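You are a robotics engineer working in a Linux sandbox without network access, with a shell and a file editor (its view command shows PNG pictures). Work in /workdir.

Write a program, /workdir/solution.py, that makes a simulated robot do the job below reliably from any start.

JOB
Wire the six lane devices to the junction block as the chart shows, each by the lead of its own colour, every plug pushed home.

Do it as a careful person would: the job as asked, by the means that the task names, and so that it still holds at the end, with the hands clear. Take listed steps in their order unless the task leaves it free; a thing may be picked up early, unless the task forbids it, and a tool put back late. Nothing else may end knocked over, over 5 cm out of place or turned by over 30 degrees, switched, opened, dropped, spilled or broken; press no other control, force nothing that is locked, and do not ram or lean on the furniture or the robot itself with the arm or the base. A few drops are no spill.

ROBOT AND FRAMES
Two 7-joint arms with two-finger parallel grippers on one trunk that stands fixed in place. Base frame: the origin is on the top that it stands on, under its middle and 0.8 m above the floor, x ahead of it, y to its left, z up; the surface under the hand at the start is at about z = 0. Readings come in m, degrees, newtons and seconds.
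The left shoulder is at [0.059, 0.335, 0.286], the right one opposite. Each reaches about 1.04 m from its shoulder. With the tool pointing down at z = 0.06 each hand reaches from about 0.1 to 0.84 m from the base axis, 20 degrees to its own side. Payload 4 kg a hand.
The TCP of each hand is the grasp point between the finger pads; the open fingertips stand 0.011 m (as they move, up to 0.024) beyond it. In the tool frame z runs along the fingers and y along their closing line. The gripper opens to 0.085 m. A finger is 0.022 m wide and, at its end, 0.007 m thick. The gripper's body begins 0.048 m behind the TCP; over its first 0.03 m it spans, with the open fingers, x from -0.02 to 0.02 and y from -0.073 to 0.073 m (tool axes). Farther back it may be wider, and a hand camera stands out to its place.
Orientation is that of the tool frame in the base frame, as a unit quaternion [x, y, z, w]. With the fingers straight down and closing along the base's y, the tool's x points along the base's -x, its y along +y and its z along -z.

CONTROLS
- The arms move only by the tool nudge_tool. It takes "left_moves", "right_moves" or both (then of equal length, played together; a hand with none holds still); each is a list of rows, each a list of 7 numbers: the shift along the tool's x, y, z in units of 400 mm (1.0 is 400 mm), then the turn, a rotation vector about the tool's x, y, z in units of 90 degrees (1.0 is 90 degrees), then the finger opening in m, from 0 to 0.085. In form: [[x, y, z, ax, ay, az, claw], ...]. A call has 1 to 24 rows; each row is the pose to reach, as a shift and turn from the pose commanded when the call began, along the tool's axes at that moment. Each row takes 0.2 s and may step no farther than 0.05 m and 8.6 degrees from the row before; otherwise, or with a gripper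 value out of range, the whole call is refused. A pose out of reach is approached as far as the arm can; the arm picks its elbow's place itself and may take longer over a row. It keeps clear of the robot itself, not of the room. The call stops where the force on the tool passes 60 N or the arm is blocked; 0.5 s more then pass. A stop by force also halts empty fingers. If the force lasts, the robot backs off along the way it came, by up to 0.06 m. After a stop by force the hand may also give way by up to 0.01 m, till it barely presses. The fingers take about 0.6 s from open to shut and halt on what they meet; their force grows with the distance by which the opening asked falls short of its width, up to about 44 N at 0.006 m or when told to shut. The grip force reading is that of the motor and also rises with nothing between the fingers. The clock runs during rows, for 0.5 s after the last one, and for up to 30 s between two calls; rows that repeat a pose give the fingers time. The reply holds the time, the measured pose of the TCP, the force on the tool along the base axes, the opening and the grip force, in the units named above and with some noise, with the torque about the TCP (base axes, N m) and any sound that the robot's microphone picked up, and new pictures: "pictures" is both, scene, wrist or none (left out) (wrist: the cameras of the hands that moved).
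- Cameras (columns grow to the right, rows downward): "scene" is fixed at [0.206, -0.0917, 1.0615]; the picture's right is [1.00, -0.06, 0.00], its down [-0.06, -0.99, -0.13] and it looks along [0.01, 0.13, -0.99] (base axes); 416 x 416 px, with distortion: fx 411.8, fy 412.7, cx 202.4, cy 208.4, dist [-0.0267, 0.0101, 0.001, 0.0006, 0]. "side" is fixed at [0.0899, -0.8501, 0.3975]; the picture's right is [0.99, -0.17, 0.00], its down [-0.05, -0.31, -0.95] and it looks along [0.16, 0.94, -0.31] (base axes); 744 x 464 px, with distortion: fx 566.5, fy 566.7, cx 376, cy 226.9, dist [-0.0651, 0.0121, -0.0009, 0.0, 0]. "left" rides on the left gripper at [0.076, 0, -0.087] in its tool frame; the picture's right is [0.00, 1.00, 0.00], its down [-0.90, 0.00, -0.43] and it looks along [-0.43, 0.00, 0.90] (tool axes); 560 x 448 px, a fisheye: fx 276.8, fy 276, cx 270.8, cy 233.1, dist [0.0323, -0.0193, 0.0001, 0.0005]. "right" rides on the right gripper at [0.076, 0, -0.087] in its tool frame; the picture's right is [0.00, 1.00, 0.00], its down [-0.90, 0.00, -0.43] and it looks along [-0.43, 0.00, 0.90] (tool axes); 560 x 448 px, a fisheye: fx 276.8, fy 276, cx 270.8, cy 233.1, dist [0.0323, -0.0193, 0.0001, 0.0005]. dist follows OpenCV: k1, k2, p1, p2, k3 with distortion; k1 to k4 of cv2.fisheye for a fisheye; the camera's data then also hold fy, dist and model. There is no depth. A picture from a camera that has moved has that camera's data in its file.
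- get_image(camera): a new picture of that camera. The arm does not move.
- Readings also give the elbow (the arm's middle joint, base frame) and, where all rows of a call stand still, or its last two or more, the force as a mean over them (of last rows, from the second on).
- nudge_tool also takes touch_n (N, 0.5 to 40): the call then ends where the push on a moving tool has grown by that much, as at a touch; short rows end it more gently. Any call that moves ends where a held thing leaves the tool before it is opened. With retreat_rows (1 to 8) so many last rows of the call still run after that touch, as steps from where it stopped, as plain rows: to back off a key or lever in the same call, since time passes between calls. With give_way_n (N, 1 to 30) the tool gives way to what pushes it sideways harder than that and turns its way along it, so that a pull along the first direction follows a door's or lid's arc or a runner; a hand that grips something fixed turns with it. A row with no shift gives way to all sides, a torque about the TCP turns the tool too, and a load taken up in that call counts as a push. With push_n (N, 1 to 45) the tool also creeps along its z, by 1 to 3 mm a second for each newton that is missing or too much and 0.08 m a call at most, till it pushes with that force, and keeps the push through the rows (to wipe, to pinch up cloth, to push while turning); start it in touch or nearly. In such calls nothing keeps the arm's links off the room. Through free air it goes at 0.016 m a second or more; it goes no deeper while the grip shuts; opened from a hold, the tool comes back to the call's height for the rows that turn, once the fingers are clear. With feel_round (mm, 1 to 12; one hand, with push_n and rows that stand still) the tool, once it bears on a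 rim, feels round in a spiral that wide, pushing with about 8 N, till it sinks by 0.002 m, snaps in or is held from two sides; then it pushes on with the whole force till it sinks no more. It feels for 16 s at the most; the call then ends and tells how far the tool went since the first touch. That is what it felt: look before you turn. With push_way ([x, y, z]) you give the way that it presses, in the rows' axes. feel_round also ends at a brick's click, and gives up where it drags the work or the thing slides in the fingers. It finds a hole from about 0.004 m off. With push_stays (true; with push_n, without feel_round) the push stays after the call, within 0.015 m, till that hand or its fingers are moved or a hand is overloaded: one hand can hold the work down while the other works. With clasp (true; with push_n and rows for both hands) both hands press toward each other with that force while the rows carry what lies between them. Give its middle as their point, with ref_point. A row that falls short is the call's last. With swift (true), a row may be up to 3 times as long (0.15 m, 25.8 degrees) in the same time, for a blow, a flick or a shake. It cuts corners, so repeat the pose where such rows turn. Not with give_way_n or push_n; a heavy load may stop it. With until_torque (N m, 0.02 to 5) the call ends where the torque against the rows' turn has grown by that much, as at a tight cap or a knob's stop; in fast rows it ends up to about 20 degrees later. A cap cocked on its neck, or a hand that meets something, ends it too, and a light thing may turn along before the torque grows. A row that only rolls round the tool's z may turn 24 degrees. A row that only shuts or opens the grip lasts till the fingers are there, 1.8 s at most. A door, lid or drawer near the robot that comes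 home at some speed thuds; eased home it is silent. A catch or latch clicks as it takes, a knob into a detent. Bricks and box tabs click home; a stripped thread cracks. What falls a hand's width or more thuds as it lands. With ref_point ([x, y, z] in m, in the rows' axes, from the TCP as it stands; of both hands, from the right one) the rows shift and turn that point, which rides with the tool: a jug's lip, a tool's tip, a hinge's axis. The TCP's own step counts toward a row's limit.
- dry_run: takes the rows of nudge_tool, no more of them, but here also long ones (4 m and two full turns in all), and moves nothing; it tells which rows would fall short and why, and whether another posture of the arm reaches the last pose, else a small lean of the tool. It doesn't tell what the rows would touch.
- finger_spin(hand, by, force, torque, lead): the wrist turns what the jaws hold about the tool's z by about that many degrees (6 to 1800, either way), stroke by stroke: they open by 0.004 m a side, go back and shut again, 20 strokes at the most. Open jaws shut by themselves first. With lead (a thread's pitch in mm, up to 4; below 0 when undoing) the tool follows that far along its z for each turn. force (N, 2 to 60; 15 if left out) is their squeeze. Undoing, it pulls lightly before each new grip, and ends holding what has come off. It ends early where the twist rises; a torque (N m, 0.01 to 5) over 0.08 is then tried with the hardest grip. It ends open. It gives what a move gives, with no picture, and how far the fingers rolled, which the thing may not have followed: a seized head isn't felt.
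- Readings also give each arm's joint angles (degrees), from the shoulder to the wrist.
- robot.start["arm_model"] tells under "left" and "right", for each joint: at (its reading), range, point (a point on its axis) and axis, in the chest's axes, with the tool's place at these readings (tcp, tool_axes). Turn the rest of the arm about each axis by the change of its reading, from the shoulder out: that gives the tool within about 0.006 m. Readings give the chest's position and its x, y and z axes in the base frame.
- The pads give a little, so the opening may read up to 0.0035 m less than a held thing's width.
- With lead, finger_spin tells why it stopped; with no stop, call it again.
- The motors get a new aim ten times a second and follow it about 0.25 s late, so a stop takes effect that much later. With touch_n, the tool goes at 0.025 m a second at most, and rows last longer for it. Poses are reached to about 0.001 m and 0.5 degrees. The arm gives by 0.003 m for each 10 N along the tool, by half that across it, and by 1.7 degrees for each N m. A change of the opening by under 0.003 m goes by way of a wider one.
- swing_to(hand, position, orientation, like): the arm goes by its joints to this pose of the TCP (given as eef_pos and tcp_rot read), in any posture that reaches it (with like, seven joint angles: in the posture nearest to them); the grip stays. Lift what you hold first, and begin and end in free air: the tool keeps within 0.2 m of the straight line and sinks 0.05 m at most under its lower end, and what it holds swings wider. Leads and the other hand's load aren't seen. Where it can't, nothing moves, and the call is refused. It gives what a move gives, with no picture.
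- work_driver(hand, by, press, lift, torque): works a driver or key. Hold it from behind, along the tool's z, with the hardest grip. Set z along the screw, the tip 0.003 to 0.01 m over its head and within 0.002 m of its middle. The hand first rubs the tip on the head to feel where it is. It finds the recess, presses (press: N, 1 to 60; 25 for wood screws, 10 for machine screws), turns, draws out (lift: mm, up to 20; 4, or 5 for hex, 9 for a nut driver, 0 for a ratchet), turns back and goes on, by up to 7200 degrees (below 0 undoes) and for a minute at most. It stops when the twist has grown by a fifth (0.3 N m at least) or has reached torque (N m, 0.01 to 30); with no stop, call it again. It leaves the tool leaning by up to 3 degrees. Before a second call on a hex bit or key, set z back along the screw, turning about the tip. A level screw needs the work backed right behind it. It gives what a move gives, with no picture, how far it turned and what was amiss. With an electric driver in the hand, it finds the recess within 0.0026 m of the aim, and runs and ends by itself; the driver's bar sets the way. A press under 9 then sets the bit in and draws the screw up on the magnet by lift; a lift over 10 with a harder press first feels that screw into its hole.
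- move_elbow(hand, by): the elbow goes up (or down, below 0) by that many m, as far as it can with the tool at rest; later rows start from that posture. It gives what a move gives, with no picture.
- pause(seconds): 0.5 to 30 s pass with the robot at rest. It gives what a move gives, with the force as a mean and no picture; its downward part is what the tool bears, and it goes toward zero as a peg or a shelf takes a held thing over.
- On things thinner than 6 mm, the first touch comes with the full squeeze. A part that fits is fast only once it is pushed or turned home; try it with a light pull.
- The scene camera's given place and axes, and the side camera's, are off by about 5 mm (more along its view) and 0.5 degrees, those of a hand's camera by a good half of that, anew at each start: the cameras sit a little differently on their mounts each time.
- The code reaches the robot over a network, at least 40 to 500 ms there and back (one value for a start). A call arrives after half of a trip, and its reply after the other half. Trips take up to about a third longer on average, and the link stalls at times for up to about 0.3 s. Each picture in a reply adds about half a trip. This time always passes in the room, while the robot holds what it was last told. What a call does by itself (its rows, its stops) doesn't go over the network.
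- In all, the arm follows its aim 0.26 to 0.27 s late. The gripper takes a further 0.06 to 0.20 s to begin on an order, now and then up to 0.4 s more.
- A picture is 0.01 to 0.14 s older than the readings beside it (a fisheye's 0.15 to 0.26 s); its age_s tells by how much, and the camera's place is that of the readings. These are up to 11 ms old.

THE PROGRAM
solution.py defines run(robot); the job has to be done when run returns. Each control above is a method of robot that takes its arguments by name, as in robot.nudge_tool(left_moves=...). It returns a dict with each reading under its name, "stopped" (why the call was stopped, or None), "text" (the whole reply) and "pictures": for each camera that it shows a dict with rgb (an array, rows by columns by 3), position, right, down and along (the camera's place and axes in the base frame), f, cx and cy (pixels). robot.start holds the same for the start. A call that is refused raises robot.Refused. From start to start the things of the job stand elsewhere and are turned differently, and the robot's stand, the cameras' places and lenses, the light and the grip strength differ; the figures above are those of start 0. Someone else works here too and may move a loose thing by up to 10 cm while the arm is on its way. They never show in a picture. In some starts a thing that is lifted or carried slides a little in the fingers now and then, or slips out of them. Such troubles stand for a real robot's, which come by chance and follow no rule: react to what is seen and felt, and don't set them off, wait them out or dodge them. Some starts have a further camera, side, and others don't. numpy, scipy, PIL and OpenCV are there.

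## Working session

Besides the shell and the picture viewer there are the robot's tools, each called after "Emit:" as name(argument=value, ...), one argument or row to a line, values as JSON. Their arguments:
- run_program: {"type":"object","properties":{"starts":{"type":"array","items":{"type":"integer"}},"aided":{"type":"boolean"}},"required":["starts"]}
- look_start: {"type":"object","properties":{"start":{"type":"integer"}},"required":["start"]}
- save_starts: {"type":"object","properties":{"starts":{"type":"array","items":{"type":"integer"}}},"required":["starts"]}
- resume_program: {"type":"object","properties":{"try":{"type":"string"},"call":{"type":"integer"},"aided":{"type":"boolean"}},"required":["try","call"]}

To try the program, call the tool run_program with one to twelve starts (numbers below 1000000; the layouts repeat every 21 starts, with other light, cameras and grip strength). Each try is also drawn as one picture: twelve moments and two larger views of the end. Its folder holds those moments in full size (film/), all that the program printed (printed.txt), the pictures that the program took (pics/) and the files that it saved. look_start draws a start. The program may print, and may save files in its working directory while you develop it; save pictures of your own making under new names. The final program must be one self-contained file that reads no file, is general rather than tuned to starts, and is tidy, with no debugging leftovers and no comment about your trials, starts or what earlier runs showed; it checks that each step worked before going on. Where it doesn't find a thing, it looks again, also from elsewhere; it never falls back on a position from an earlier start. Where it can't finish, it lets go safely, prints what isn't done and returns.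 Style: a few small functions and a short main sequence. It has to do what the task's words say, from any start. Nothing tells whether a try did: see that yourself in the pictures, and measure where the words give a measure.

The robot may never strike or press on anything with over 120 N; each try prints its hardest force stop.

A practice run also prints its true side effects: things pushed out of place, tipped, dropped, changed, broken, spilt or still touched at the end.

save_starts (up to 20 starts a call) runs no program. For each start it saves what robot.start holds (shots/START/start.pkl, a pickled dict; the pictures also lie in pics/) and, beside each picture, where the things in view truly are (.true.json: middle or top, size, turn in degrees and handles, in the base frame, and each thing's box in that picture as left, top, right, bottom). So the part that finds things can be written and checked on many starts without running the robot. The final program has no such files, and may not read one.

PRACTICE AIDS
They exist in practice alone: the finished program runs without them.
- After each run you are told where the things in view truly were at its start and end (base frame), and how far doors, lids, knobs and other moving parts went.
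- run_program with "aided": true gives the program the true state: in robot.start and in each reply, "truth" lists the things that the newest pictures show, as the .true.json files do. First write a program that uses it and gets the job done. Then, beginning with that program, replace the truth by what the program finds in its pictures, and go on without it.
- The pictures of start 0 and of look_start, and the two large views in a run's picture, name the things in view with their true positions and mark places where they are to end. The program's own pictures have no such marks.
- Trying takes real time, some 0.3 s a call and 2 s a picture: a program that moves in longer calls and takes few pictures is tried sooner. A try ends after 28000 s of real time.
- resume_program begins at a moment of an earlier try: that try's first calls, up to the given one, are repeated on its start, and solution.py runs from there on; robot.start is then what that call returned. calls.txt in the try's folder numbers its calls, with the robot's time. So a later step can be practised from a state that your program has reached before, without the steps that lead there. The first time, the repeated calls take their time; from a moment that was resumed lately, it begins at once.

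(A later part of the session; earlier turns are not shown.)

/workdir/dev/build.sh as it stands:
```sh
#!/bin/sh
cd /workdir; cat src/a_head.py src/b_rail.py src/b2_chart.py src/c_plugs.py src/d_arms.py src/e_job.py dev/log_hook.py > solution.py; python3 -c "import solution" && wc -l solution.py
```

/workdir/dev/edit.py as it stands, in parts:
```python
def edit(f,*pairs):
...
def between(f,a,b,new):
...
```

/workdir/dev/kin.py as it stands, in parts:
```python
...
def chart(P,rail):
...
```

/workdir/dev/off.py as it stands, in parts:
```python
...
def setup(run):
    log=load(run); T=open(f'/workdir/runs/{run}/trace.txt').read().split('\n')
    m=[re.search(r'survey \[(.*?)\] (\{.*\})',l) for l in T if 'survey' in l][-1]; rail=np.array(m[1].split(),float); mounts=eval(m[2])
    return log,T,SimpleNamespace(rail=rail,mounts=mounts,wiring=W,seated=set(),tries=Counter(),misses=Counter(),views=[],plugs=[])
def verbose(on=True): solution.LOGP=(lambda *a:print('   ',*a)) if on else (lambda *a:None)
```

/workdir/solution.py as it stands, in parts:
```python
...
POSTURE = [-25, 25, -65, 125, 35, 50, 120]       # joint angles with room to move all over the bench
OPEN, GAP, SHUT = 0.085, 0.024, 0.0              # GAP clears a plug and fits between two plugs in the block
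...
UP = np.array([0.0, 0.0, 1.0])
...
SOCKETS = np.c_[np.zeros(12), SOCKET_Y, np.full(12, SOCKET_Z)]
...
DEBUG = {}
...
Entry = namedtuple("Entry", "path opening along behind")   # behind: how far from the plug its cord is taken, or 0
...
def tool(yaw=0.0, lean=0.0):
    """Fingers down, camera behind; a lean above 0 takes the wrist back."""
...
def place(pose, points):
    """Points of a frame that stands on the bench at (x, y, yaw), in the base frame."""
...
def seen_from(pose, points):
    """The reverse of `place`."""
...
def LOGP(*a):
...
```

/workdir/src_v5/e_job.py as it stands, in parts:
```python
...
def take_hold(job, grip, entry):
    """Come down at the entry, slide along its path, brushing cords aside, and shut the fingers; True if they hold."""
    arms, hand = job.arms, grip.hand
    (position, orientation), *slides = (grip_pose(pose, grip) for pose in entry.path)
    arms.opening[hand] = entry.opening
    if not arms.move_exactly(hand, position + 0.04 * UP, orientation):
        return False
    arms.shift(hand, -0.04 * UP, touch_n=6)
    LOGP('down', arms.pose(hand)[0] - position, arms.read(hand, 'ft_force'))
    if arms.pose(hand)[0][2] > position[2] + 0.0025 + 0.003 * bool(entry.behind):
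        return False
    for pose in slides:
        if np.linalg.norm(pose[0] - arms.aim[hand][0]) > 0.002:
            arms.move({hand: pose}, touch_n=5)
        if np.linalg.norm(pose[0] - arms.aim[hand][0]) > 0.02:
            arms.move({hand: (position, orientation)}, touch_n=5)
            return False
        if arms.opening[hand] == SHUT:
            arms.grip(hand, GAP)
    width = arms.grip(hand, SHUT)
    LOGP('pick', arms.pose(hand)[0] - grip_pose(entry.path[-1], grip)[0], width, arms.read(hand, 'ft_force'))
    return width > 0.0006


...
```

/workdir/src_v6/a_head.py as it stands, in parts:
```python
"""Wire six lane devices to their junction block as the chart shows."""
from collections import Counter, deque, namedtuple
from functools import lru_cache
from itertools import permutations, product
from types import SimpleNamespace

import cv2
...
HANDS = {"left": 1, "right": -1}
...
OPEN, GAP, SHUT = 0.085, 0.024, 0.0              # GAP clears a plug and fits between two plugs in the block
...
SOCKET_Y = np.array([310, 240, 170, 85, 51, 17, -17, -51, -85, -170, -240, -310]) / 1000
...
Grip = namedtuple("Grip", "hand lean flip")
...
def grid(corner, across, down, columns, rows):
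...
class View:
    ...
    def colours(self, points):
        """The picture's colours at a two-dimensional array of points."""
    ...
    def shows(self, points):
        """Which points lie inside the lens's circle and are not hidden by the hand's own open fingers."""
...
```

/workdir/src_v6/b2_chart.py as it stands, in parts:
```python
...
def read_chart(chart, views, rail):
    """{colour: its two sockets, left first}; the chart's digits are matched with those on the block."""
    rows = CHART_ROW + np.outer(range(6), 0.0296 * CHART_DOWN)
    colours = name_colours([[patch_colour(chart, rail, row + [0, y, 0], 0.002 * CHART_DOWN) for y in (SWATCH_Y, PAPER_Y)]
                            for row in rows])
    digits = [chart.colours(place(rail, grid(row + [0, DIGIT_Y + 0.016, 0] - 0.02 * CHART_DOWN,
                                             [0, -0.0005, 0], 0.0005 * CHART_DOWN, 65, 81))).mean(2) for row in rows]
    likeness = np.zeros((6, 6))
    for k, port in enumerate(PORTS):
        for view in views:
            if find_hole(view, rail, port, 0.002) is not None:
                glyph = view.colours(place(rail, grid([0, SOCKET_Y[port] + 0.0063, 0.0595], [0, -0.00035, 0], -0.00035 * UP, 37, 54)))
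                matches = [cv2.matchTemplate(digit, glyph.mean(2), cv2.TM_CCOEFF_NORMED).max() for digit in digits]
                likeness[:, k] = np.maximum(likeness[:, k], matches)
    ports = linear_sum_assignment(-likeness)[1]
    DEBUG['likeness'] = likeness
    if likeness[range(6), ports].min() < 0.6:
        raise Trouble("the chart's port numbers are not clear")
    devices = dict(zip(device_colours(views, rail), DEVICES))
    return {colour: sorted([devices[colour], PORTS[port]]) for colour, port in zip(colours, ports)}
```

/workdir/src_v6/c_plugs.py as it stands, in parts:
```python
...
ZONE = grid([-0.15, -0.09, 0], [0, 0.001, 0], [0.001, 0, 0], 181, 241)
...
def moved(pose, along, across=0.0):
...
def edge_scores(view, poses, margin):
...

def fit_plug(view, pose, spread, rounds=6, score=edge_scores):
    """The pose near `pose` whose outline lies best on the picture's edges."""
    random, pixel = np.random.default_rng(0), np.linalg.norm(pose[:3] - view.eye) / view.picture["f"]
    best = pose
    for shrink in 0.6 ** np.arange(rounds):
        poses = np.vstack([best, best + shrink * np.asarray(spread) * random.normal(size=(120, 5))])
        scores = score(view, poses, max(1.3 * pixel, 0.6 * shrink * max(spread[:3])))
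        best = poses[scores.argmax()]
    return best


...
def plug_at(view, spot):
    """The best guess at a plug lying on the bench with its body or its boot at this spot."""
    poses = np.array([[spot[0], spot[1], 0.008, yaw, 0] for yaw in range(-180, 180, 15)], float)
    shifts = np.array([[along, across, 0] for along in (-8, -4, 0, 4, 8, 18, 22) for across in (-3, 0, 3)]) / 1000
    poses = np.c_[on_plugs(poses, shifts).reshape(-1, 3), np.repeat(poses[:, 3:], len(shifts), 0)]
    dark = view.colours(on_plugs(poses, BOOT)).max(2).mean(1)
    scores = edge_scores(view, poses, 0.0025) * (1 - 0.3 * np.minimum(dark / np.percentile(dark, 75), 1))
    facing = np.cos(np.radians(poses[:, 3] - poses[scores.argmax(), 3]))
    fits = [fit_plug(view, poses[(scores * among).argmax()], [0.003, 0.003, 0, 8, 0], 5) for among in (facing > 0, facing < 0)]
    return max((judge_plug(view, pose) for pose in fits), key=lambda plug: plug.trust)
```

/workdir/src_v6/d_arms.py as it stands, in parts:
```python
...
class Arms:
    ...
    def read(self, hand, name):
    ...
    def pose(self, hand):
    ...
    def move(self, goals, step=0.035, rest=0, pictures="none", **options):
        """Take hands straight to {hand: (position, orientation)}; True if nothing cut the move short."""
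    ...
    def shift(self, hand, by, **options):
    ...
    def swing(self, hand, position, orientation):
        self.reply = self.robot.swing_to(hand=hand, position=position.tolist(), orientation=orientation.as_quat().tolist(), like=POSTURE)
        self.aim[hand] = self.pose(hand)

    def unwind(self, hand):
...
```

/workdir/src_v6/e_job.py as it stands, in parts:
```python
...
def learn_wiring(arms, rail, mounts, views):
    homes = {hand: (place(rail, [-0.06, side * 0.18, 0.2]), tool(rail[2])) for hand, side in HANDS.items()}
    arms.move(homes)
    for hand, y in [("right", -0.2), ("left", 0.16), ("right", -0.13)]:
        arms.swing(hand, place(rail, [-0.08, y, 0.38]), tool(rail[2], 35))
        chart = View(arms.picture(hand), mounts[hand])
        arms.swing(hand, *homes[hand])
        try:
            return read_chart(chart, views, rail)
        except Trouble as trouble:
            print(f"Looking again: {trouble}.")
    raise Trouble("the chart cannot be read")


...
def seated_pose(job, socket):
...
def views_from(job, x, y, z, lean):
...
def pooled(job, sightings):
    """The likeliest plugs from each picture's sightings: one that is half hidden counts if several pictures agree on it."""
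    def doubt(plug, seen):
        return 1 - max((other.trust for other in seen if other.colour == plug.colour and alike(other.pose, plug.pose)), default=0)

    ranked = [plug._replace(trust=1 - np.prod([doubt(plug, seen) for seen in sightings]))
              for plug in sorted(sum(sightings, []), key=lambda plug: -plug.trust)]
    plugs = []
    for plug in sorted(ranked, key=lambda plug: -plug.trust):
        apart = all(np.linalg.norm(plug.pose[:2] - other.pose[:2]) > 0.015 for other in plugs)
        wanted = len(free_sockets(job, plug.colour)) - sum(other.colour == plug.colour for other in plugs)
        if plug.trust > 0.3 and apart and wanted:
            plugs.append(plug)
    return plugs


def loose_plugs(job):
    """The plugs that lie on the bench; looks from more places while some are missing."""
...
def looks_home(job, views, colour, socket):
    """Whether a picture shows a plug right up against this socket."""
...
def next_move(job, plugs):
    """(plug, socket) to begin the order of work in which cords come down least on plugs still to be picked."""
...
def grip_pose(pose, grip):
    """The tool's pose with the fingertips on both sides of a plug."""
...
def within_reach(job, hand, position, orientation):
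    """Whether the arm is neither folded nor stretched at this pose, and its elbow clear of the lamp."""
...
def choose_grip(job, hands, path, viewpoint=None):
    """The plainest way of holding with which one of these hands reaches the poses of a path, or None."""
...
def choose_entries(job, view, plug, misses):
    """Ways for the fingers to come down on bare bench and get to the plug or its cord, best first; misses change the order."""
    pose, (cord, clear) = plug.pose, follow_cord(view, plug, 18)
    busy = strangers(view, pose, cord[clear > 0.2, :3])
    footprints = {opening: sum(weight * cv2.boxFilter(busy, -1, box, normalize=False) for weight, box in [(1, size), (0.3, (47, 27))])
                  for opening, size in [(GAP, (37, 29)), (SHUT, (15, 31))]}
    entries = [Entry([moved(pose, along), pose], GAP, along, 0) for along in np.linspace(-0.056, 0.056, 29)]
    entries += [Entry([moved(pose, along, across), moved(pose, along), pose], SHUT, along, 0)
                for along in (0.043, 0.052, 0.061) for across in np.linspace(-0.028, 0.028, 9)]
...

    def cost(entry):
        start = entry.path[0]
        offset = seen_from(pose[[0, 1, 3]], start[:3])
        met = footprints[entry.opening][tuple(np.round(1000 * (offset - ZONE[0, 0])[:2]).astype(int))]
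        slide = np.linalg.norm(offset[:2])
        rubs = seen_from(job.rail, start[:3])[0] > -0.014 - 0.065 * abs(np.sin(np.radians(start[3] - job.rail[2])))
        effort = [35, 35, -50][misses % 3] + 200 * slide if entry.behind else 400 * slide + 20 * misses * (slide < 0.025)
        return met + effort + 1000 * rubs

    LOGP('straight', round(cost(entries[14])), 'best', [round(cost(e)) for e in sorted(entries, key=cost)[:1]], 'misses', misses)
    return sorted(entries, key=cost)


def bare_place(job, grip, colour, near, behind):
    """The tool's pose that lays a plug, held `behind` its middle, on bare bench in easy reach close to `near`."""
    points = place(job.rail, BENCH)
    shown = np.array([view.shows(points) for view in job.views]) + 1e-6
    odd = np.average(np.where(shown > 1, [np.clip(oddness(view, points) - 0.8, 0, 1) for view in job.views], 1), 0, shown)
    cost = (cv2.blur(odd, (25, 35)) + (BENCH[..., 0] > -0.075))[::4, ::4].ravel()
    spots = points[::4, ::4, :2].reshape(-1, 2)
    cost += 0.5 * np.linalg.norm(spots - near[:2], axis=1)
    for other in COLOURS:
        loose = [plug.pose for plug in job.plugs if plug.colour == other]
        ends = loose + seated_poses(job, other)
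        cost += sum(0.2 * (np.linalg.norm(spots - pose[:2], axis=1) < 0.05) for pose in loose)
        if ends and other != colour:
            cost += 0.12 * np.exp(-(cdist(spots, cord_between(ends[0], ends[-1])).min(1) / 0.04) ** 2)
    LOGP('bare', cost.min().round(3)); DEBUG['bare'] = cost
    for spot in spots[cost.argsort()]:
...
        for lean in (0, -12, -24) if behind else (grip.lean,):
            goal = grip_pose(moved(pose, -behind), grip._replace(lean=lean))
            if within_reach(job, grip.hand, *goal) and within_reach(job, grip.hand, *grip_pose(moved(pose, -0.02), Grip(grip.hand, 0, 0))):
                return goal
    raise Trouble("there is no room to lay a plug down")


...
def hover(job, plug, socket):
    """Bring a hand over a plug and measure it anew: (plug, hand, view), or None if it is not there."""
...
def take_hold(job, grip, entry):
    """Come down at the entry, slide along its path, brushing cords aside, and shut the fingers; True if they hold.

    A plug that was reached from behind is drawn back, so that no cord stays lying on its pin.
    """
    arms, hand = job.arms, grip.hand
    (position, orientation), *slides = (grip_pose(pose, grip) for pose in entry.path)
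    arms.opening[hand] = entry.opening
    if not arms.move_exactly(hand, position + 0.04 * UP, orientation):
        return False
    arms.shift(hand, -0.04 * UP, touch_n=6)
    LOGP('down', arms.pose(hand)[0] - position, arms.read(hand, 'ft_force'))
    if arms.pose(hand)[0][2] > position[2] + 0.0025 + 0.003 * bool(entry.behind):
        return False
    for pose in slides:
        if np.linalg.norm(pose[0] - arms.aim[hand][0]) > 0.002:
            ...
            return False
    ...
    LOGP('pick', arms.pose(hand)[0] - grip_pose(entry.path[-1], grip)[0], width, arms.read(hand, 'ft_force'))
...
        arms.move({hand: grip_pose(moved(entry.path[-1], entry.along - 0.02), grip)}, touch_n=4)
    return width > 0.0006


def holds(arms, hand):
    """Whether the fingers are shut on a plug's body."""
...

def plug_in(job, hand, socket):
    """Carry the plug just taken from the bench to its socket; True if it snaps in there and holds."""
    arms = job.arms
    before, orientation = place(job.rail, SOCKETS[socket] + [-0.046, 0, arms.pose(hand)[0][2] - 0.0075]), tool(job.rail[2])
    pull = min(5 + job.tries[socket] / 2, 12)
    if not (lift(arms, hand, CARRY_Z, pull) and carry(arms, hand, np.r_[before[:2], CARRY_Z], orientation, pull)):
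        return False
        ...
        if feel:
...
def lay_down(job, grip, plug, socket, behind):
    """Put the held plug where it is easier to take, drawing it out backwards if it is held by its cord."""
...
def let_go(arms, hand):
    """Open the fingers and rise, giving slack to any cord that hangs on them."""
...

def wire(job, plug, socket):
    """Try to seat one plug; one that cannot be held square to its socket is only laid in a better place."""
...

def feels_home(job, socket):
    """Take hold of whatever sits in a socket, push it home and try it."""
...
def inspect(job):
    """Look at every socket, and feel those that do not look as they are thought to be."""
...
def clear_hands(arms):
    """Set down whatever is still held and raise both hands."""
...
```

```bash
cd /workdir; python3 - <<'P'
import sys; sys.path.insert(0,'dev'); from edit import *
edit('e_job.py',
('''    """Come down at the entry, slide along its path, brushing cords aside, and shut the fingers; True if they hold.

    A plug that was reached from behind is drawn back, so that no cord stays lying on its pin.
    """''','''    """Come down at the entry, slide along its path, brushing cords aside, and shut the fingers; True if they hold."""'''),
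('''    if holds(arms, hand) and not entry.behind and entry.along < 0.016:
        arms.move({hand: grip_pose(moved(entry.path[-1], entry.along - 0.02), grip)}, touch_n=4)
''',''),
('''def plug_in(job, hand, socket):
    """Carry the plug just taken from the bench to its socket; True if it snaps in there and holds."""
    arms = job.arms
    before, orientation = place(job.rail, SOCKETS[socket] + [-0.046, 0, arms.pose(hand)[0][2] - 0.0075]), tool(job.rail[2])
    pull = min(5 + job.tries[socket] / 2, 12)
''','''def plug_in(job, hand, socket, above):
    """Carry the plug, held with the TCP so far `above` its axis, to its socket; True if it snaps in there and holds."""
    arms, pull = job.arms, min(5 + job.tries[socket] / 2, 12)
    before, orientation = place(job.rail, SOCKETS[socket] + [-0.046, 0, above]), tool(job.rail[2])
'''),
("    return sorted(entries, key=cost)\n","    return sorted(entries, key=cost)[:8] + [Entry([pose], GAP, 0, 0)]\n"),
("        if plug.trust > 0.3 and apart and wanted:","        if plug.trust > 0.3 - 0.05 * job.tries[None] and apart and wanted:"),
('''        arms.swing(hand, place(rail, [-0.08, y, 0.38]), tool(rail[2], 35))
''','''        if not arms.swing(hand, place(rail, [-0.08, y, 0.38]), tool(rail[2], 35)):
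            continue
'''),
('''    LOGP('bare', cost.min().round(3)); DEBUG['bare'] = cost
''',''),
)
between('e_job.py','def wire(job','def feels_home(','''def deliver(job, grip, entry, plug, socket):
    """Seat the plug just taken; one that is not held square to its socket, or does not go in, is laid in a better place."""
    arms, hand = job.arms, grip.hand
    above, behind = arms.pose(hand)[0][2] - 0.0075, entry.behind or 0.025 * (not holds(arms, hand))
    if not behind and entry.along < 0.016:   # draw the pin out from under the cords that were brushed forward
        arms.shift(hand, moved(plug.pose, entry.along - 0.02)[:3] - plug.pose[:3] + 0.003 * UP, touch_n=5)
    if behind or grip.lean or grip.flip or not within_reach(job, hand, *grip_pose(seated_pose(job, socket), grip)):
        job.misses[socket] = 0
    elif plug_in(job, hand, socket, above):
        job.seated.add(socket)
    if socket not in job.seated and arms.read(hand, "gripper_width") > 0.0006:
        lay_down(job, grip, plug, socket, behind)


def wire(job, plug, socket):
    """One attempt to bring a plug from the bench into its socket."""
    found = hover(job, plug, socket)
    if found is None:
        return
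    plug, hand, view = found
    for entry in choose_entries(job, view, plug, job.misses[socket]):
        grip = choose_grip(job, [hand], entry.path)
        if grip:
            LOGP('entry', seen_from(plug.pose[[0, 1, 3]], entry.path[0][:3])[:2].round(3), entry.opening, 'behind', round(entry.behind, 3), grip)
            job.misses[socket] += 1
            if take_hold(job, grip, entry):
                deliver(job, grip, entry, plug, socket)
            let_go(job.arms, hand)
            return


''')
edit('d_arms.py',('''        self.reply = self.robot.swing_to(hand=hand, position=position.tolist(), orientation=orientation.as_quat().tolist(), like=POSTURE)
        self.aim[hand] = self.pose(hand)
''','''        """Go by the joints into the roomy posture at this pose; False if the arm has no way there."""
        try:
            self.reply = self.robot.swing_to(hand=hand, position=position.tolist(), orientation=orientation.as_quat().tolist(),
                                             like=POSTURE)
        except self.robot.Refused:
            return False
        self.aim[hand] = self.pose(hand)
        return True
'''))
edit('c_plugs.py',("rounds=6, score=edge_scores):","rounds=6):"),("scores = score(view","scores = edge_scores(view"))
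P
cat > dev/final.py <<'P'
# writes the tidy program: the sources without their logging lines
import re,sys
s=''.join(open(f'/workdir/src/{f}.py').read() for f in 'a_head b_rail b2_chart c_plugs d_arms e_job'.split())
s='\n'.join(l for l in s.split('\n') if 'LOGP' not in l and 'DEBUG' not in l).rstrip()+'\n'
open(sys.argv[1] if len(sys.argv)>1 else '/workdir/solution.py','w').write(s); print(s.count('\n'),'lines; longest',max(map(len,s.split('\n'))))
P
python3 dev/final.py /tmp/final.py; python3 -m pyflakes /tmp/final.py 2>&1 | head; awk 'length>130{print FILENAME": "FNR": "length}' /tmp/final.py; sed -n '/^# -* looking round/,$p' /tmp/final.py
```

```text
970 lines; longest 139
python3.13: No module named pyflakes
/tmp/final.py: 215: 134
/tmp/final.py: 696: 134
/tmp/final.py: 701: 138
/tmp/final.py: 733: 139
/tmp/final.py: 764: 133
# ---------------------------------------------------------------- looking round

def locate_rail(arms):
    for x, y in [(0.35, 0.14), (0.32, 0.11), (0.36, 0.18)]:
        pictures = arms.look((0, -0.06, 0), x, y, 0.17, lean=14)
        for hand in HANDS:
            arms.unwind(hand)
        votes, rail = max((find_rail(View(picture)) for _, picture in pictures), key=lambda found: found[0])
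        if votes > 7:
            return rail, pictures
    raise Trouble("the row of sockets is not in sight")


def calibrate(arms, rail, pictures):
    """Measure the rail from close by and correct both hand cameras on its sockets."""
    mounts = dict.fromkeys(HANDS, np.zeros(6))
    for aside in (0, 0.04, -0.03):
        for x, y, z, yaw, lean in [(-0.06, 0.17, 0.08, 0, 12), (-0.07, 0.2, 0.07, -25, 8),
                                   (-0.07, 0.2, 0.07, 30, 8), (-0.05, 0.24, 0.06, 0, 0)]:
            pictures += arms.look(rail, x, y + aside, z, yaw, lean)
        for reach in (0.012, 0.003):
            rail, mounts, support = adjust(pictures, rail, mounts, reach)
        if support >= 14:
            return rail, mounts, [View(picture, mounts[hand]) for hand, picture in pictures]
    raise Trouble("the sockets are not clear in the pictures")


def learn_wiring(arms, rail, mounts, views):
    homes = {hand: (place(rail, [-0.06, side * 0.18, 0.2]), tool(rail[2])) for hand, side in HANDS.items()}
    arms.move(homes)
    for hand, y in [("right", -0.2), ("left", 0.16), ("right", -0.13)]:
        if not arms.swing(hand, place(rail, [-0.08, y, 0.38]), tool(rail[2], 35)):
            continue
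        chart = View(arms.picture(hand), mounts[hand])
        arms.swing(hand, *homes[hand])
        try:
            return read_chart(chart, views, rail)
        except Trouble as trouble:
            print(f"Looking again: {trouble}.")
    raise Trouble("the chart cannot be read")


def free_sockets(job, colour):
    return [socket for socket in job.wiring[colour] if socket not in job.seated]


def seated_pose(job, socket):
    return np.r_[place(job.rail, SOCKETS[socket] - [0.016, 0, 0]), job.rail[2], 0]


def seated_poses(job, colour):
    return [seated_pose(job, socket) for socket in job.wiring[colour] if socket in job.seated]


def views_from(job, x, y, z, lean):
    return [View(picture, job.mounts[hand]) for hand, picture in job.arms.look(job.rail, x, y, z, lean=lean)]


def plugs_in(job, view, spots):
    """The plugs at these spots, without those that sit in sockets."""
    taken = np.array([seated_pose(job, socket)[:3] for socket in job.seated]).reshape(-1, 3)
    taken += (taken - view.eye) * 0.022 / (view.eye[2] - SOCKET_Z)
    plugs = [plug_at(view, spot) for spot in spots if all(np.linalg.norm(taken - spot, axis=1) > 0.013)]
    return [plug for plug in plugs if plug.trust > 0.1 and all(np.linalg.norm(taken - plug.pose[:3], axis=1) > 0.013)]


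def alike(first, second, reach=0.006):
    return np.linalg.norm(first[:2] - second[:2]) < reach and np.cos(np.radians(first[3] - second[3])) > 0.96


def pooled(job, sightings):
    """The likeliest plugs from each picture's sightings: one that is half hidden counts if several pictures agree on it."""
    def doubt(plug, seen):
        return 1 - max((other.trust for other in seen if other.colour == plug.colour and alike(other.pose, plug.pose)), default=0)

    ranked = [plug._replace(trust=1 - np.prod([doubt(plug, seen) for seen in sightings]))
              for plug in sorted(sum(sightings, []), key=lambda plug: -plug.trust)]
    plugs = []
    for plug in sorted(ranked, key=lambda plug: -plug.trust):
        apart = all(np.linalg.norm(plug.pose[:2] - other.pose[:2]) > 0.015 for other in plugs)
        wanted = len(free_sockets(job, plug.colour)) - sum(other.colour == plug.colour for other in plugs)
        if plug.trust > 0.3 - 0.05 * job.tries[None] and apart and wanted:
            plugs.append(plug)
    return plugs


def loose_plugs(job):
    """The plugs that lie on the bench; looks from more places while some are missing."""
    sightings, job.views = [], []
    for x, y, lean in [(-0.06, 0.18, -5), (-0.08, 0.29, -15), (-0.13, 0.12, -20), (-0.05, 0.23, 8), (-0.17, 0.15, -25)]:
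        views = views_from(job, x, y + 0.015 * job.tries[None], 0.2, lean)
        sightings += [plugs_in(job, view, spots_on_bench(view, job.rail)) for view in views]
        job.views += views
        plugs = pooled(job, sightings)
        sure = sum(plug.trust > 0.45 for plug in plugs)
        if sure == 12 - len(job.seated) or (sure and len(job.views) == 6):
            break
    return plugs


def looks_home(job, views, colour, socket):
    """Whether a picture shows a plug right up against this socket."""
    home = seated_pose(job, socket)
    for view in views:
        if view.shows(home[:3]) and abs(view.eye[1] - home[1]) < 0.22:
            pose = fit_plug(view, home, [0.002, 0.001, 0, 2, 0])
            seen = judge_body(view, pose)[0]
            clear = edge_scores(view, pose[None], 0.001)[0] > 0.62 or (seen.colour == colour and seen.trust > 0.45)
            if clear and np.all(abs(pose - home)[:2] < [0.0016, 0.003]):
                return True
    return False


# ---------------------------------------------------------------- choosing

def socket_for(job, plug, plugs):
    """A lead's left plug goes to its left socket."""
    free = free_sockets(job, plug.colour)
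    for other in plugs:
        if other is not plug and other.colour == plug.colour:
            return free[int(plug.pose[1] < other.pose[1])]
    return min(free, key=lambda socket: abs(seated_pose(job, socket)[1] - plug.pose[1]))


def cord_between(first, second):
    """Roughly where a lead lies, from pin to pin, when its plugs are at these poses."""
    ends = on_plugs(np.array([first, second]), np.array([[0.016, 0, 0], [-1, 0, 0]]))[..., :2]
    t = np.linspace(0, 1, 80)[:, None]
    for bulge in np.arange(0.05, 0.4, 0.01):
        a, b = ends[:, 0] + bulge * (ends[:, 1] - ends[:, 0])
        cord = (1 - t) ** 3 * ends[0, 0] + 3 * t * (1 - t) * ((1 - t) * a + t * b) + t ** 3 * ends[1, 0]
        if np.linalg.norm(np.diff(cord, axis=0), axis=1).sum() > 0.48:
            break
    return cord


def hindrance(job, plugs, colour, cord, seated):
    """How much a lead's cord, coming down from its seated plugs, would lie in the way of each loose plug."""
    out = np.min([np.linalg.norm(cord - pose[:2], axis=1) for pose in seated], 0)
    width, poses = 0.022 + 0.1 * out, np.array([plug.pose for plug in plugs])
    zones = on_plugs(poses, np.outer([-0.03, 0, 0.03], [1, 0, 0]))[:, :, None, :2]
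    cover = 0.022 / width * np.exp(-(np.linalg.norm(zones - cord, axis=-1) / width) ** 2)
    own = np.array([plug.colour == colour for plug in plugs])
    cover[own, :, 45:] = 0
    cramped = np.interp(seen_from(job.rail, poses[:, :3])[:, 0], [-0.1, -0.06], [1, 4])
    close = np.interp(np.hypot(poses[:, 0] - SHOULDER[0], abs(poses[:, 1]) - SHOULDER[1]), [0.2, 0.26], [1, 0])
    dragged = 3 * np.maximum(np.linalg.norm(poses[:, :2] - seated[0][:2], axis=1) - 0.26, 0) + 0.3 * close
    return cover.max(2).mean(1) * (cramped + close) + own * dragged


def hooking(job, plug, goal, colour, cord):
    """Lifting a plug out of another lead's loop hooks the two together: the worse, the farther apart they belong."""
    inside = np.clip(cv2.pointPolygonTest(np.float32(cord), plug.pose[:2].tolist(), True) / 0.02 + 0.7, 0, 1)
    way = np.linspace(plug.pose, moved(goal, -0.03), 30)[:, None, :2]
    crosses = np.clip(2 - np.linalg.norm(way - cord, axis=-1).min() / 0.012, 0, 1)
    mine, other = SOCKET_Y[job.wiring[plug.colour]], SOCKET_Y[job.wiring[colour]]
    return (plug.colour != colour) * inside * crosses * (0.2 + 7 * max(mine[1] - other[0], other[1] - mine[0], 0))


def next_move(job, plugs):
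    """(plug, socket) to begin the order of work in which cords come down least on plugs still to be picked."""
    sockets = [socket_for(job, plug, plugs) for plug in plugs]
    goals = [seated_pose(job, socket) for socket in sockets]
    leads = {colour: frozenset(k for k, plug in enumerate(plugs) if plug.colour == colour) for colour in COLOURS}

    @lru_cache(None)
    def lead_costs(colour, done):
        seated, loose = seated_poses(job, colour) + [goals[k] for k in done], leads[colour] - done
        ends, costs = seated + [plugs[k].pose for k in loose], np.zeros(len(plugs))
        if ends:
            cord = cord_between(ends[0], ends[-1])
            costs += [hooking(job, plug, goal, colour, cord) for plug, goal in zip(plugs, goals)]
        if seated:
            costs += hindrance(job, plugs, colour, cord, seated)
        for k, mate in permutations(loose, 2):
            past_mate = (goals[k][1] - plugs[mate].pose[1]) * np.sign(plugs[mate].pose[1] - plugs[k].pose[1])
            costs[k] += np.interp(past_mate, [-0.01, 0.06], [0, 0.7])
        return costs

    @lru_cache(None)
    def costs_after(done):
        now = sum(lead_costs(colour, done & lead) for colour, lead in leads.items())
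        return {k: now[k] + min(costs_after(done | {k}).values(), default=0) for k in range(len(plugs)) if k not in done}

    costs = [cost + 0.1 * np.linalg.norm(goals[k][:2] - plugs[k].pose[:2]) + 0.5 * max(job.tries[sockets[k]] - 3, 0)
             + (plugs[k].trust < 0.45) for k, cost in costs_after(frozenset()).items()]
    return plugs[np.argmin(costs)], sockets[np.argmin(costs)]


def grip_pose(pose, grip):
    """The tool's pose with the fingertips on both sides of a plug."""
    orientation = tool(pose[3] + grip.flip, grip.lean)
    middle = on_plugs(pose[None], np.array([[-0.002, 0, 0]]))[0, 0]
    return middle - orientation.apply([0, 0, 0.022]) + 0.008 * abs(np.sin(np.radians(grip.lean))) * UP, orientation


def hover_pose(pose, grip, viewpoint):
    """The tool's pose that has the camera at `viewpoint` from a plug, which is then clear of the bench's glare."""
    orientation = tool(pose[3] + grip.flip, grip.lean - 15 * (-15 < grip.lean <= 0))
    eye = pose[:3] + turn(pose[3] + grip.flip).apply(viewpoint)
    return eye - orientation.apply([0.076, 0, -0.087]), orientation


def within_reach(job, hand, position, orientation):
    """Whether the arm is neither folded nor stretched at this pose, and its elbow clear of the lamp."""
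    shoulder = SHOULDER * [1, HANDS[hand], 1]
    arm = position - orientation.apply([0, 0, WRIST]) - shoulder
    length, way = np.linalg.norm(arm), unit(arm)
    if not 0.255 < length < 0.69:
        return False
    along = (UPPER_ARM ** 2 - FOREARM ** 2 + length ** 2) / (2 * length)
    raised = along * way + np.sqrt(UPPER_ARM ** 2 - along ** 2) * unit(UP - way[2] * way)
    elbows = seen_from(job.rail, shoulder + Rotation.from_rotvec(np.outer([-15, -25, -35], way), degrees=True).apply(raised))
    return np.linalg.norm(elbows - np.clip(elbows, *LAMP), axis=1).min() > 0.065


def choose_grip(job, hands, path, viewpoint=None):
    """The plainest way of holding with which one of these hands reaches the poses of a path, or None."""
    for flip, lean, hand in product((0, 180), (0, -12, 12, -24, 24, -36, 36), hands):
        grip = Grip(hand, lean, flip)
        poses = [grip_pose(pose, grip) for pose in path]
        poses.append((np.r_[poses[-1][0][:2], CARRY_Z], poses[-1][1]))
        if viewpoint:
            poses.insert(0, hover_pose(path[-1], grip, viewpoint))
        if all(within_reach(job, hand, *pose) for pose in poses) and job.arms.reaches(hand, poses):
            return grip
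    return None


def choose_entries(job, view, plug, misses):
    """Ways for the fingers to come down on bare bench and get to the plug or its cord, best first; misses change the order."""
    pose, (cord, clear) = plug.pose, follow_cord(view, plug, 18)
    busy = strangers(view, pose, cord[clear > 0.2, :3])
    footprints = {opening: sum(weight * cv2.boxFilter(busy, -1, box, normalize=False) for weight, box in [(1, size), (0.3, (47, 27))])
                  for opening, size in [(GAP, (37, 29)), (SHUT, (15, 31))]}
    entries = [Entry([moved(pose, along), pose], GAP, along, 0) for along in np.linspace(-0.056, 0.056, 29)]
    entries += [Entry([moved(pose, along, across), moved(pose, along), pose], SHUT, along, 0)
                for along in (0.043, 0.052, 0.061) for across in np.linspace(-0.028, 0.028, 9)]
    entries += [Entry([cord[k] - [0, 0, 0.004, 0, 0]], GAP, 0, 0.034 + 0.006 * k) for k in range(1, 15) if clear[k - 1:k + 2].min() > 0.2]

    def cost(entry):
        start = entry.path[0]
        offset = seen_from(pose[[0, 1, 3]], start[:3])
        met = footprints[entry.opening][tuple(np.round(1000 * (offset - ZONE[0, 0])[:2]).astype(int))]
        slide = np.linalg.norm(offset[:2])
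        rubs = seen_from(job.rail, start[:3])[0] > -0.014 - 0.065 * abs(np.sin(np.radians(start[3] - job.rail[2])))
        effort = [35, 35, -50][misses % 3] + 200 * slide if entry.behind else 400 * slide + 20 * misses * (slide < 0.025)
        return met + effort + 1000 * rubs

    return sorted(entries, key=cost)[:8] + [Entry([pose], GAP, 0, 0)]


def bare_place(job, grip, colour, near, behind):
    """The tool's pose that lays a plug, held `behind` its middle, on bare bench in easy reach close to `near`."""
    points = place(job.rail, BENCH)
    shown = np.array([view.shows(points) for view in job.views]) + 1e-6
    odd = np.average(np.where(shown > 1, [np.clip(oddness(view, points) - 0.8, 0, 1) for view in job.views], 1), 0, shown)
    cost = (cv2.blur(odd, (25, 35)) + (BENCH[..., 0] > -0.075))[::4, ::4].ravel()
    spots = points[::4, ::4, :2].reshape(-1, 2)
    cost += 0.5 * np.linalg.norm(spots - near[:2], axis=1)
    for other in COLOURS:
        loose = [plug.pose for plug in job.plugs if plug.colour == other]
        ends = loose + seated_poses(job, other)
        cost += sum(0.2 * (np.linalg.norm(spots - pose[:2], axis=1) < 0.05) for pose in loose)
        if ends and other != colour:
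            cost += 0.12 * np.exp(-(cdist(spots, cord_between(ends[0], ends[-1])).min(1) / 0.04) ** 2)
    for spot in spots[cost.argsort()]:
        pose = np.r_[spot, 0.009, job.rail[2] - HANDS[grip.hand] * grip.flip / 6, 0]
        for lean in (0, -12, -24) if behind else (grip.lean,):
            goal = grip_pose(moved(pose, -behind), grip._replace(lean=lean))
            if within_reach(job, grip.hand, *goal) and within_reach(job, grip.hand, *grip_pose(moved(pose, -0.02), Grip(grip.hand, 0, 0))):
                return goal
    raise Trouble("there is no room to lay a plug down")


# ---------------------------------------------------------------- picking and plugging

def visit(job, goals, **options):
    """Take a hand to its goal; a hand without one waits at its own end of the rail."""
    waiting = {hand: (place(job.rail, [-0.05, side * 0.3, 0.17]), tool(job.rail[2], -10)) for hand, side in HANDS.items()}
    return job.arms.move({**waiting, **goals}, **options)


def find_again(job, view, plug):
    """The plug as a closer picture shows it, or None; where cords hide its colour, its outline in the same place will do."""
    pose = fit_plug(view, plug.pose, [0.002, 0.002, 0, 5, 0])
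    spots = [spot for spot in spots_on_bench(view, job.rail) if np.linalg.norm(spot[:2] - pose[:2]) < 0.04]
    there = judge_plug(view, pose)
    seen = [other for other in [there, *plugs_in(job, view, [pose[:3], *spots])]
            if other.colour == plug.colour and other.trust > 0.3]
    if seen:
        best = max(seen, key=lambda other: other.trust - 5 * np.linalg.norm(other.pose[:2] - plug.pose[:2]))
        return best._replace(pose=fit_plug(view, best.pose, [0.001, 0.001, 0, 2, 0]))
    if there.trust < 0.45 and alike(pose, plug.pose, 0.005) and edge_scores(view, pose[None], 0.001)[0] > 0.62:
        return plug._replace(pose=pose)
    return None


def hover(job, plug, socket):
    """Bring a hand over a plug and measure it anew: (plug, hand, view), or None if it is not there."""
    here = seen_from(job.rail, plug.pose[:3])[1]
    hands = sorted((hand for hand in HANDS if HANDS[hand] * here > -0.16), key=lambda hand: -HANDS[hand] * (here + SOCKET_Y[socket]))
    viewpoints = deque([(-0.064, 0, 0.185), (-0.06, 0.055, 0.18), (-0.06, -0.055, 0.18), (-0.11, 0, 0.17)])
    viewpoints.rotate(-(job.tries[socket] // 3))
    visit(job, {})
    for hand in hands:
        job.arms.unwind(hand)
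    for _ in range(4):
        seen, grip = None, choose_grip(job, hands, [plug.pose], viewpoints[0])
        if grip and visit(job, {grip.hand: hover_pose(plug.pose, grip, viewpoints[0])}, rest=3):
            view = View(job.arms.picture(grip.hand), job.mounts[grip.hand])
            seen = find_again(job, view, plug)
        if not seen:
            viewpoints.rotate(-1)
        elif alike(seen.pose, plug.pose, 0.012):
            return seen, grip.hand, view
        plug = seen or plug
    return None


def take_hold(job, grip, entry):
    """Come down at the entry, slide along its path, brushing cords aside, and shut the fingers; True if they hold."""
    arms, hand = job.arms, grip.hand
    (position, orientation), *slides = (grip_pose(pose, grip) for pose in entry.path)
    arms.opening[hand] = entry.opening
    if not arms.move_exactly(hand, position + 0.04 * UP, orientation):
        return False
    arms.shift(hand, -0.04 * UP, touch_n=6)
    if arms.pose(hand)[0][2] > position[2] + 0.0025 + 0.003 * bool(entry.behind):
        return False
    for pose in slides:
        if np.linalg.norm(pose[0] - arms.aim[hand][0]) > 0.002:
            arms.move({hand: pose}, touch_n=5)
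        if np.linalg.norm(pose[0] - arms.aim[hand][0]) > 0.02:
            arms.move({hand: (position, orientation)}, touch_n=5)
            return False
        if arms.opening[hand] == SHUT:
            arms.grip(hand, GAP)
    width = arms.grip(hand, SHUT)
    return width > 0.0006


def holds(arms, hand):
    """Whether the fingers are shut on a plug's body."""
    return abs(arms.read(hand, "gripper_width") - 0.016) < 0.0025


def carry(arms, hand, position, orientation, pull=5):
    """Take what the hand holds to this pose; if a cord holds it back, give the cord some slack and return False."""
    start = arms.aim[hand][0]
    if arms.move({hand: (position, orientation)}, touch_n=pull):
        return True
    back = start - arms.aim[hand][0]
    arms.shift(hand, min(np.linalg.norm(back), 0.015) * unit(back))
    return False


def lift(arms, hand, height, pull=5):
    position, orientation = arms.aim[hand]
    return carry(arms, hand, np.r_[position[:2], height], orientation, pull)


def press(arms, hand, way, newtons):
    """Use the arm's give to bear on a held plug with about this force; gives how far along `way` the hand stands."""
    arms.shift(hand, (newtons + arms.read(hand, "ft_force") @ way) / STIFFNESS * way, rest=2)
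    return arms.pose(hand)[0] @ way


def push_home(job, hand):
    """Push the held plug inward till it bears; True if it then stands a light pull."""
    arms, inward = job.arms, turn(job.rail[2]).apply([1.0, 0, 0])
    arms.shift(hand, 0.045 * inward, touch_n=22)
    home = press(arms, hand, inward, 6)
    fast = home - press(arms, hand, inward, -6) < 0.0026
    if fast:
        press(arms, hand, inward, 10)
        press(arms, hand, inward, 0)
    arms.aim[hand] = arms.pose(hand)
    return fast


def plug_in(job, hand, socket, above):
    """Carry the plug, held with the TCP so far `above` its axis, to its socket; True if it snaps in there and holds."""
    arms, pull = job.arms, min(5 + job.tries[socket] / 2, 12)
    before, orientation = place(job.rail, SOCKETS[socket] + [-0.046, 0, above]), tool(job.rail[2])
    if not (lift(arms, hand, CARRY_Z, pull) and carry(arms, hand, np.r_[before[:2], CARRY_Z], orientation, pull)):
        return False
    for feel in (False, True):
        if not (arms.move_exactly(hand, before, orientation, step=0.012) and holds(arms, hand)):
            return False
        arms.heard.discard("snap")
        if feel:
            arms.move({hand: arms.aim[hand]}, rest=4, push_n=18, push_way=[-1, 0, 0], feel_round=6)
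            arms.aim[hand] = arms.pose(hand)
        if push_home(job, hand) and "snap" in arms.heard:
            return True
    arms.move({hand: (before, orientation)}, step=0.01)
    return False


def lay_down(job, grip, plug, socket, behind):
    """Put the held plug where it is easier to take, drawing it out backwards if it is held by its cord."""
    arms, hand = job.arms, grip.hand
    position, orientation = bare_place(job, grip, plug.colour, (2 * plug.pose + seated_pose(job, socket)) / 3, behind)
    if not behind or arms.shift(hand, 0.04 * UP + 0.03 * unit(arms.aim[hand][0] - plug.pose[:3]), touch_n=5):
        lift(arms, hand, CARRY_Z + behind / 2)
        carry(arms, hand, np.r_[position[:2], arms.aim[hand][0][2]], orientation)
    arms.shift(hand, (position[2] - arms.aim[hand][0][2]) * UP, touch_n=4)


def let_go(arms, hand):
    """Open the fingers and rise, giving slack to any cord that hangs on them."""
    arms.grip(hand, GAP)
    for _ in range(5):
        if arms.shift(hand, max(0.11 - arms.aim[hand][0][2], 0.01) * UP - [0.004, 0, 0], touch_n=3):
            break
        arms.shift(hand, 0.02 * unit(arms.read(hand, "ft_force") * [1, 1, 0]), touch_n=3)


def deliver(job, grip, entry, plug, socket):
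    """Seat the plug just taken; one that is not held square to its socket, or does not go in, is laid in a better place."""
    arms, hand = job.arms, grip.hand
    above, behind = arms.pose(hand)[0][2] - 0.0075, entry.behind or 0.025 * (not holds(arms, hand))
    if not behind and entry.along < 0.016:   # draw the pin out from under the cords that were brushed forward
        arms.shift(hand, moved(plug.pose, entry.along - 0.02)[:3] - plug.pose[:3] + 0.003 * UP, touch_n=5)
    if behind or grip.lean or grip.flip or not within_reach(job, hand, *grip_pose(seated_pose(job, socket), grip)):
        job.misses[socket] = 0
    elif plug_in(job, hand, socket, above):
        job.seated.add(socket)
    if socket not in job.seated and arms.read(hand, "gripper_width") > 0.0006:
        lay_down(job, grip, plug, socket, behind)


def wire(job, plug, socket):
    """One attempt to bring a plug from the bench into its socket."""
    found = hover(job, plug, socket)
    if found is None:
        return
    plug, hand, view = found
    for entry in choose_entries(job, view, plug, job.misses[socket]):
        grip = choose_grip(job, [hand], entry.path)
        if grip:
            job.misses[socket] += 1
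            if take_hold(job, grip, entry):
                deliver(job, grip, entry, plug, socket)
            let_go(job.arms, hand)
            return


def feels_home(job, socket):
    """Take hold of whatever sits in a socket, push it home and try it."""
    arms, hand = job.arms, "left" if SOCKET_Y[socket] > 0 else "right"
    position, orientation = grip_pose(moved(seated_pose(job, socket), -0.003), Grip(hand, 0, 0))
    arms.opening[hand] = GAP
    visit(job, {hand: (position + 0.06 * UP - [0.006, 0, 0], orientation)})
    for _ in range(2):
        if arms.move_exactly(hand, position + 0.025 * UP, orientation) and arms.shift(hand, -0.025 * UP, touch_n=6):
            break
    fast = arms.pose(hand)[0][2] < position[2] + 0.005 and arms.grip(hand, SHUT) > 0.013 and push_home(job, hand)
    let_go(arms, hand)
    return fast


def inspect(job):
    """Look at every socket, and feel those that do not look as they are thought to be."""
    job.arms.heard.discard("pop")
    views = views_from(job, -0.04, 0.17, 0.15, 0)
    for colour, sockets in job.wiring.items():
        for socket in sockets:
            if looks_home(job, views, colour, socket) != (socket in job.seated):
                (job.seated.add if feels_home(job, socket) else job.seated.discard)(socket)


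def wire_all(job):
    """One plug a round; the sockets are inspected whenever something suggests that they are not as thought."""
    for _ in range(40):
        job.plugs, socket = loose_plugs(job), None
        if job.plugs:
            plug, socket = next_move(job, job.plugs)
            wire(job, plug, socket)
        job.tries[socket] += 1
        if socket is None or job.tries[socket] % 3 == 0 or "pop" in job.arms.heard or len(job.seated) == 12:
            inspect(job)
        if (len(job.seated) == 12 and "pop" not in job.arms.heard) or job.tries[None] > 5:
            return


def clear_hands(arms):
    """Set down whatever is still held and raise both hands."""
    for hand in HANDS:
        if arms.opening[hand] == SHUT:
            arms.shift(hand, (0.023 - arms.aim[hand][0][2]) * UP, touch_n=4)
            let_go(arms, hand)
        arms.shift(hand, max(0.2 - arms.aim[hand][0][2], 0) * UP)


def run(robot):
    arms = Arms(robot)
    job = SimpleNamespace(arms=arms, wiring={}, seated=set(), tries=Counter(), misses=Counter())
    try:
        job.rail, job.mounts, views = calibrate(arms, *locate_rail(arms))
        job.wiring = learn_wiring(arms, job.rail, job.mounts, views)
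        wire_all(job)
    except (Trouble, robot.Refused) as trouble:
        print(f"Giving up: {trouble}.")
    clear_hands(arms)
    unfinished = [colour for colour in COLOURS if colour not in job.wiring or free_sockets(job, colour)]
    print(f"Not done: the {', '.join(unfinished)} lead(s)." if unfinished else "All six leads are wired as the chart shows.")
```

```bash
cd /workdir; python3 - <<'P'
import sys; sys.path.insert(0,'dev'); from edit import *
between('e_job.py','def inspect(job','def clear_hands(','''def inspect(job):
    """Look at every socket; feel those that do not look as they are thought to be, and those whose plug cannot be got."""
    job.arms.heard.discard("pop")
    views = views_from(job, -0.04, 0.17, 0.15, 0)
    for colour, sockets in job.wiring.items():
        for socket in sockets:
            seated, elusive = socket in job.seated, not job.plugs or job.tries[socket] > 4
            if looks_home(job, views, colour, socket) != seated or (elusive and not seated):
                (job.seated.add if feels_home(job, socket) else job.seated.discard)(socket)


def wire_all(job):
    """One plug a round; the sockets are inspected at the end and whenever something has gone amiss."""
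    for _ in range(40):
        job.plugs = loose_plugs(job)
        if job.plugs:
            plug, socket = next_move(job, job.plugs)
            LOGP('>>>', plug.colour, socket)
            wire(job, plug, socket)
            if socket not in job.seated: LOGP('MISS')
            job.tries[socket] += 1
            amiss = job.tries[socket] % 3 == 0 or "pop" in job.arms.heard
        else:
            job.vain_searches += 1
            amiss = True
        if amiss or len(job.seated) == 12:
            inspect(job)
        if (len(job.seated) == 12 and "pop" not in job.arms.heard) or job.vain_searches > 5:
            return


''')
edit('e_job.py',
("0.05 * job.tries[None]","0.05 * job.vain_searches"),("0.015 * job.tries[None]","0.015 * job.vain_searches"),
("tries=Counter(), misses=Counter())","tries=Counter(), misses=Counter(), vain_searches=0)"),
('''    footprints = {opening: sum(weight * cv2.boxFilter(busy, -1, box, normalize=False) for weight, box in [(1, size), (0.3, (47, 27))])
                  for opening, size in [(GAP, (37, 29)), (SHUT, (15, 31))]}
''','''    under = {opening: cv2.boxFilter(busy, -1, size, normalize=False) for opening, size in [(GAP, (37, 29)), (SHUT, (15, 31))]}
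    around = cv2.boxFilter(busy, -1, (47, 27), normalize=False)
'''),
('''        met = footprints[entry.opening][tuple(np.round(1000 * (offset - ZONE[0, 0])[:2]).astype(int))]
''','''        cell = tuple(np.round(1000 * (offset - ZONE[0, 0])[:2]).astype(int))
'''),
("        return met + effort + 1000 * rubs","        return under[entry.opening][cell] + 0.3 * around[cell] + effort + 1000 * rubs"),
(''' 0.034 + 0.006 * k) for k in range(1, 15) if clear''',''' 0.034 + 0.006 * k)
                for k in range(1, 15) if clear'''),
('''            if within_reach(job, grip.hand, *goal) and within_reach(job, grip.hand, *grip_pose(moved(pose, -0.02), Grip(grip.hand, 0, 0))):
''','''            retake = grip_pose(moved(pose, -0.02), Grip(grip.hand, 0, 0))
            if within_reach(job, grip.hand, *goal) and within_reach(job, grip.hand, *retake):
'''),
('''    hands = sorted((hand for hand in HANDS if HANDS[hand] * here > -0.16), key=lambda hand: -HANDS[hand] * (here + SOCKET_Y[socket]))
''','''    hands = [hand for hand, side in HANDS.items() if side * here > -0.16]
    hands.sort(key=lambda hand: -HANDS[hand] * (here + SOCKET_Y[socket]))
'''),
)
edit('b2_chart.py',('''                glyph = view.colours(place(rail, grid([0, SOCKET_Y[port] + 0.0063, 0.0595], [0, -0.00035, 0], -0.00035 * UP, 37, 54)))
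                matches = [cv2.matchTemplate(digit, glyph.mean(2), cv2""",'''[:-5]+'.TM_CCOEFF_NORMED).max() for digit in digits]\n' if False else '''                glyph = view.colours(place(rail, grid([0, SOCKET_Y[port] + 0.0063, 0.0595], [0, -0.00035, 0], -0.00035 * UP, 37, 54)))
''','''                label = grid([0, SOCKET_Y[port] + 0.0063, 0.0595], [0, -0.00035, 0], -0.00035 * UP, 37, 54)
                glyph = view.colours(place(rail, label))
'''))
edit('a_head.py',('''"""Wire six lane devices to their junction block as the chart shows."""''','''"""Wire six lane devices to their junction block as the chart shows.

The hand cameras find the rail of sockets, are corrected on it and read the chart. Then, one plug at a time, the bench is
searched, the plug that cords will trouble least is taken and pushed into its socket until it snaps, and tried by a light
pull. At the end every socket is checked by sight and, where that leaves a doubt, by touch.
"""'''))
P
sed -i 's/tries=Counter(),misses=Counter(),views/tries=Counter(),misses=Counter(),vain_searches=0,views/' dev/off.py
python3 dev/final.py /tmp/final.py; sh dev/build.sh; python3 /tmp/b.py 016_start63:200:green
```

```text
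984 lines; longest 130
1042 solution.py
```

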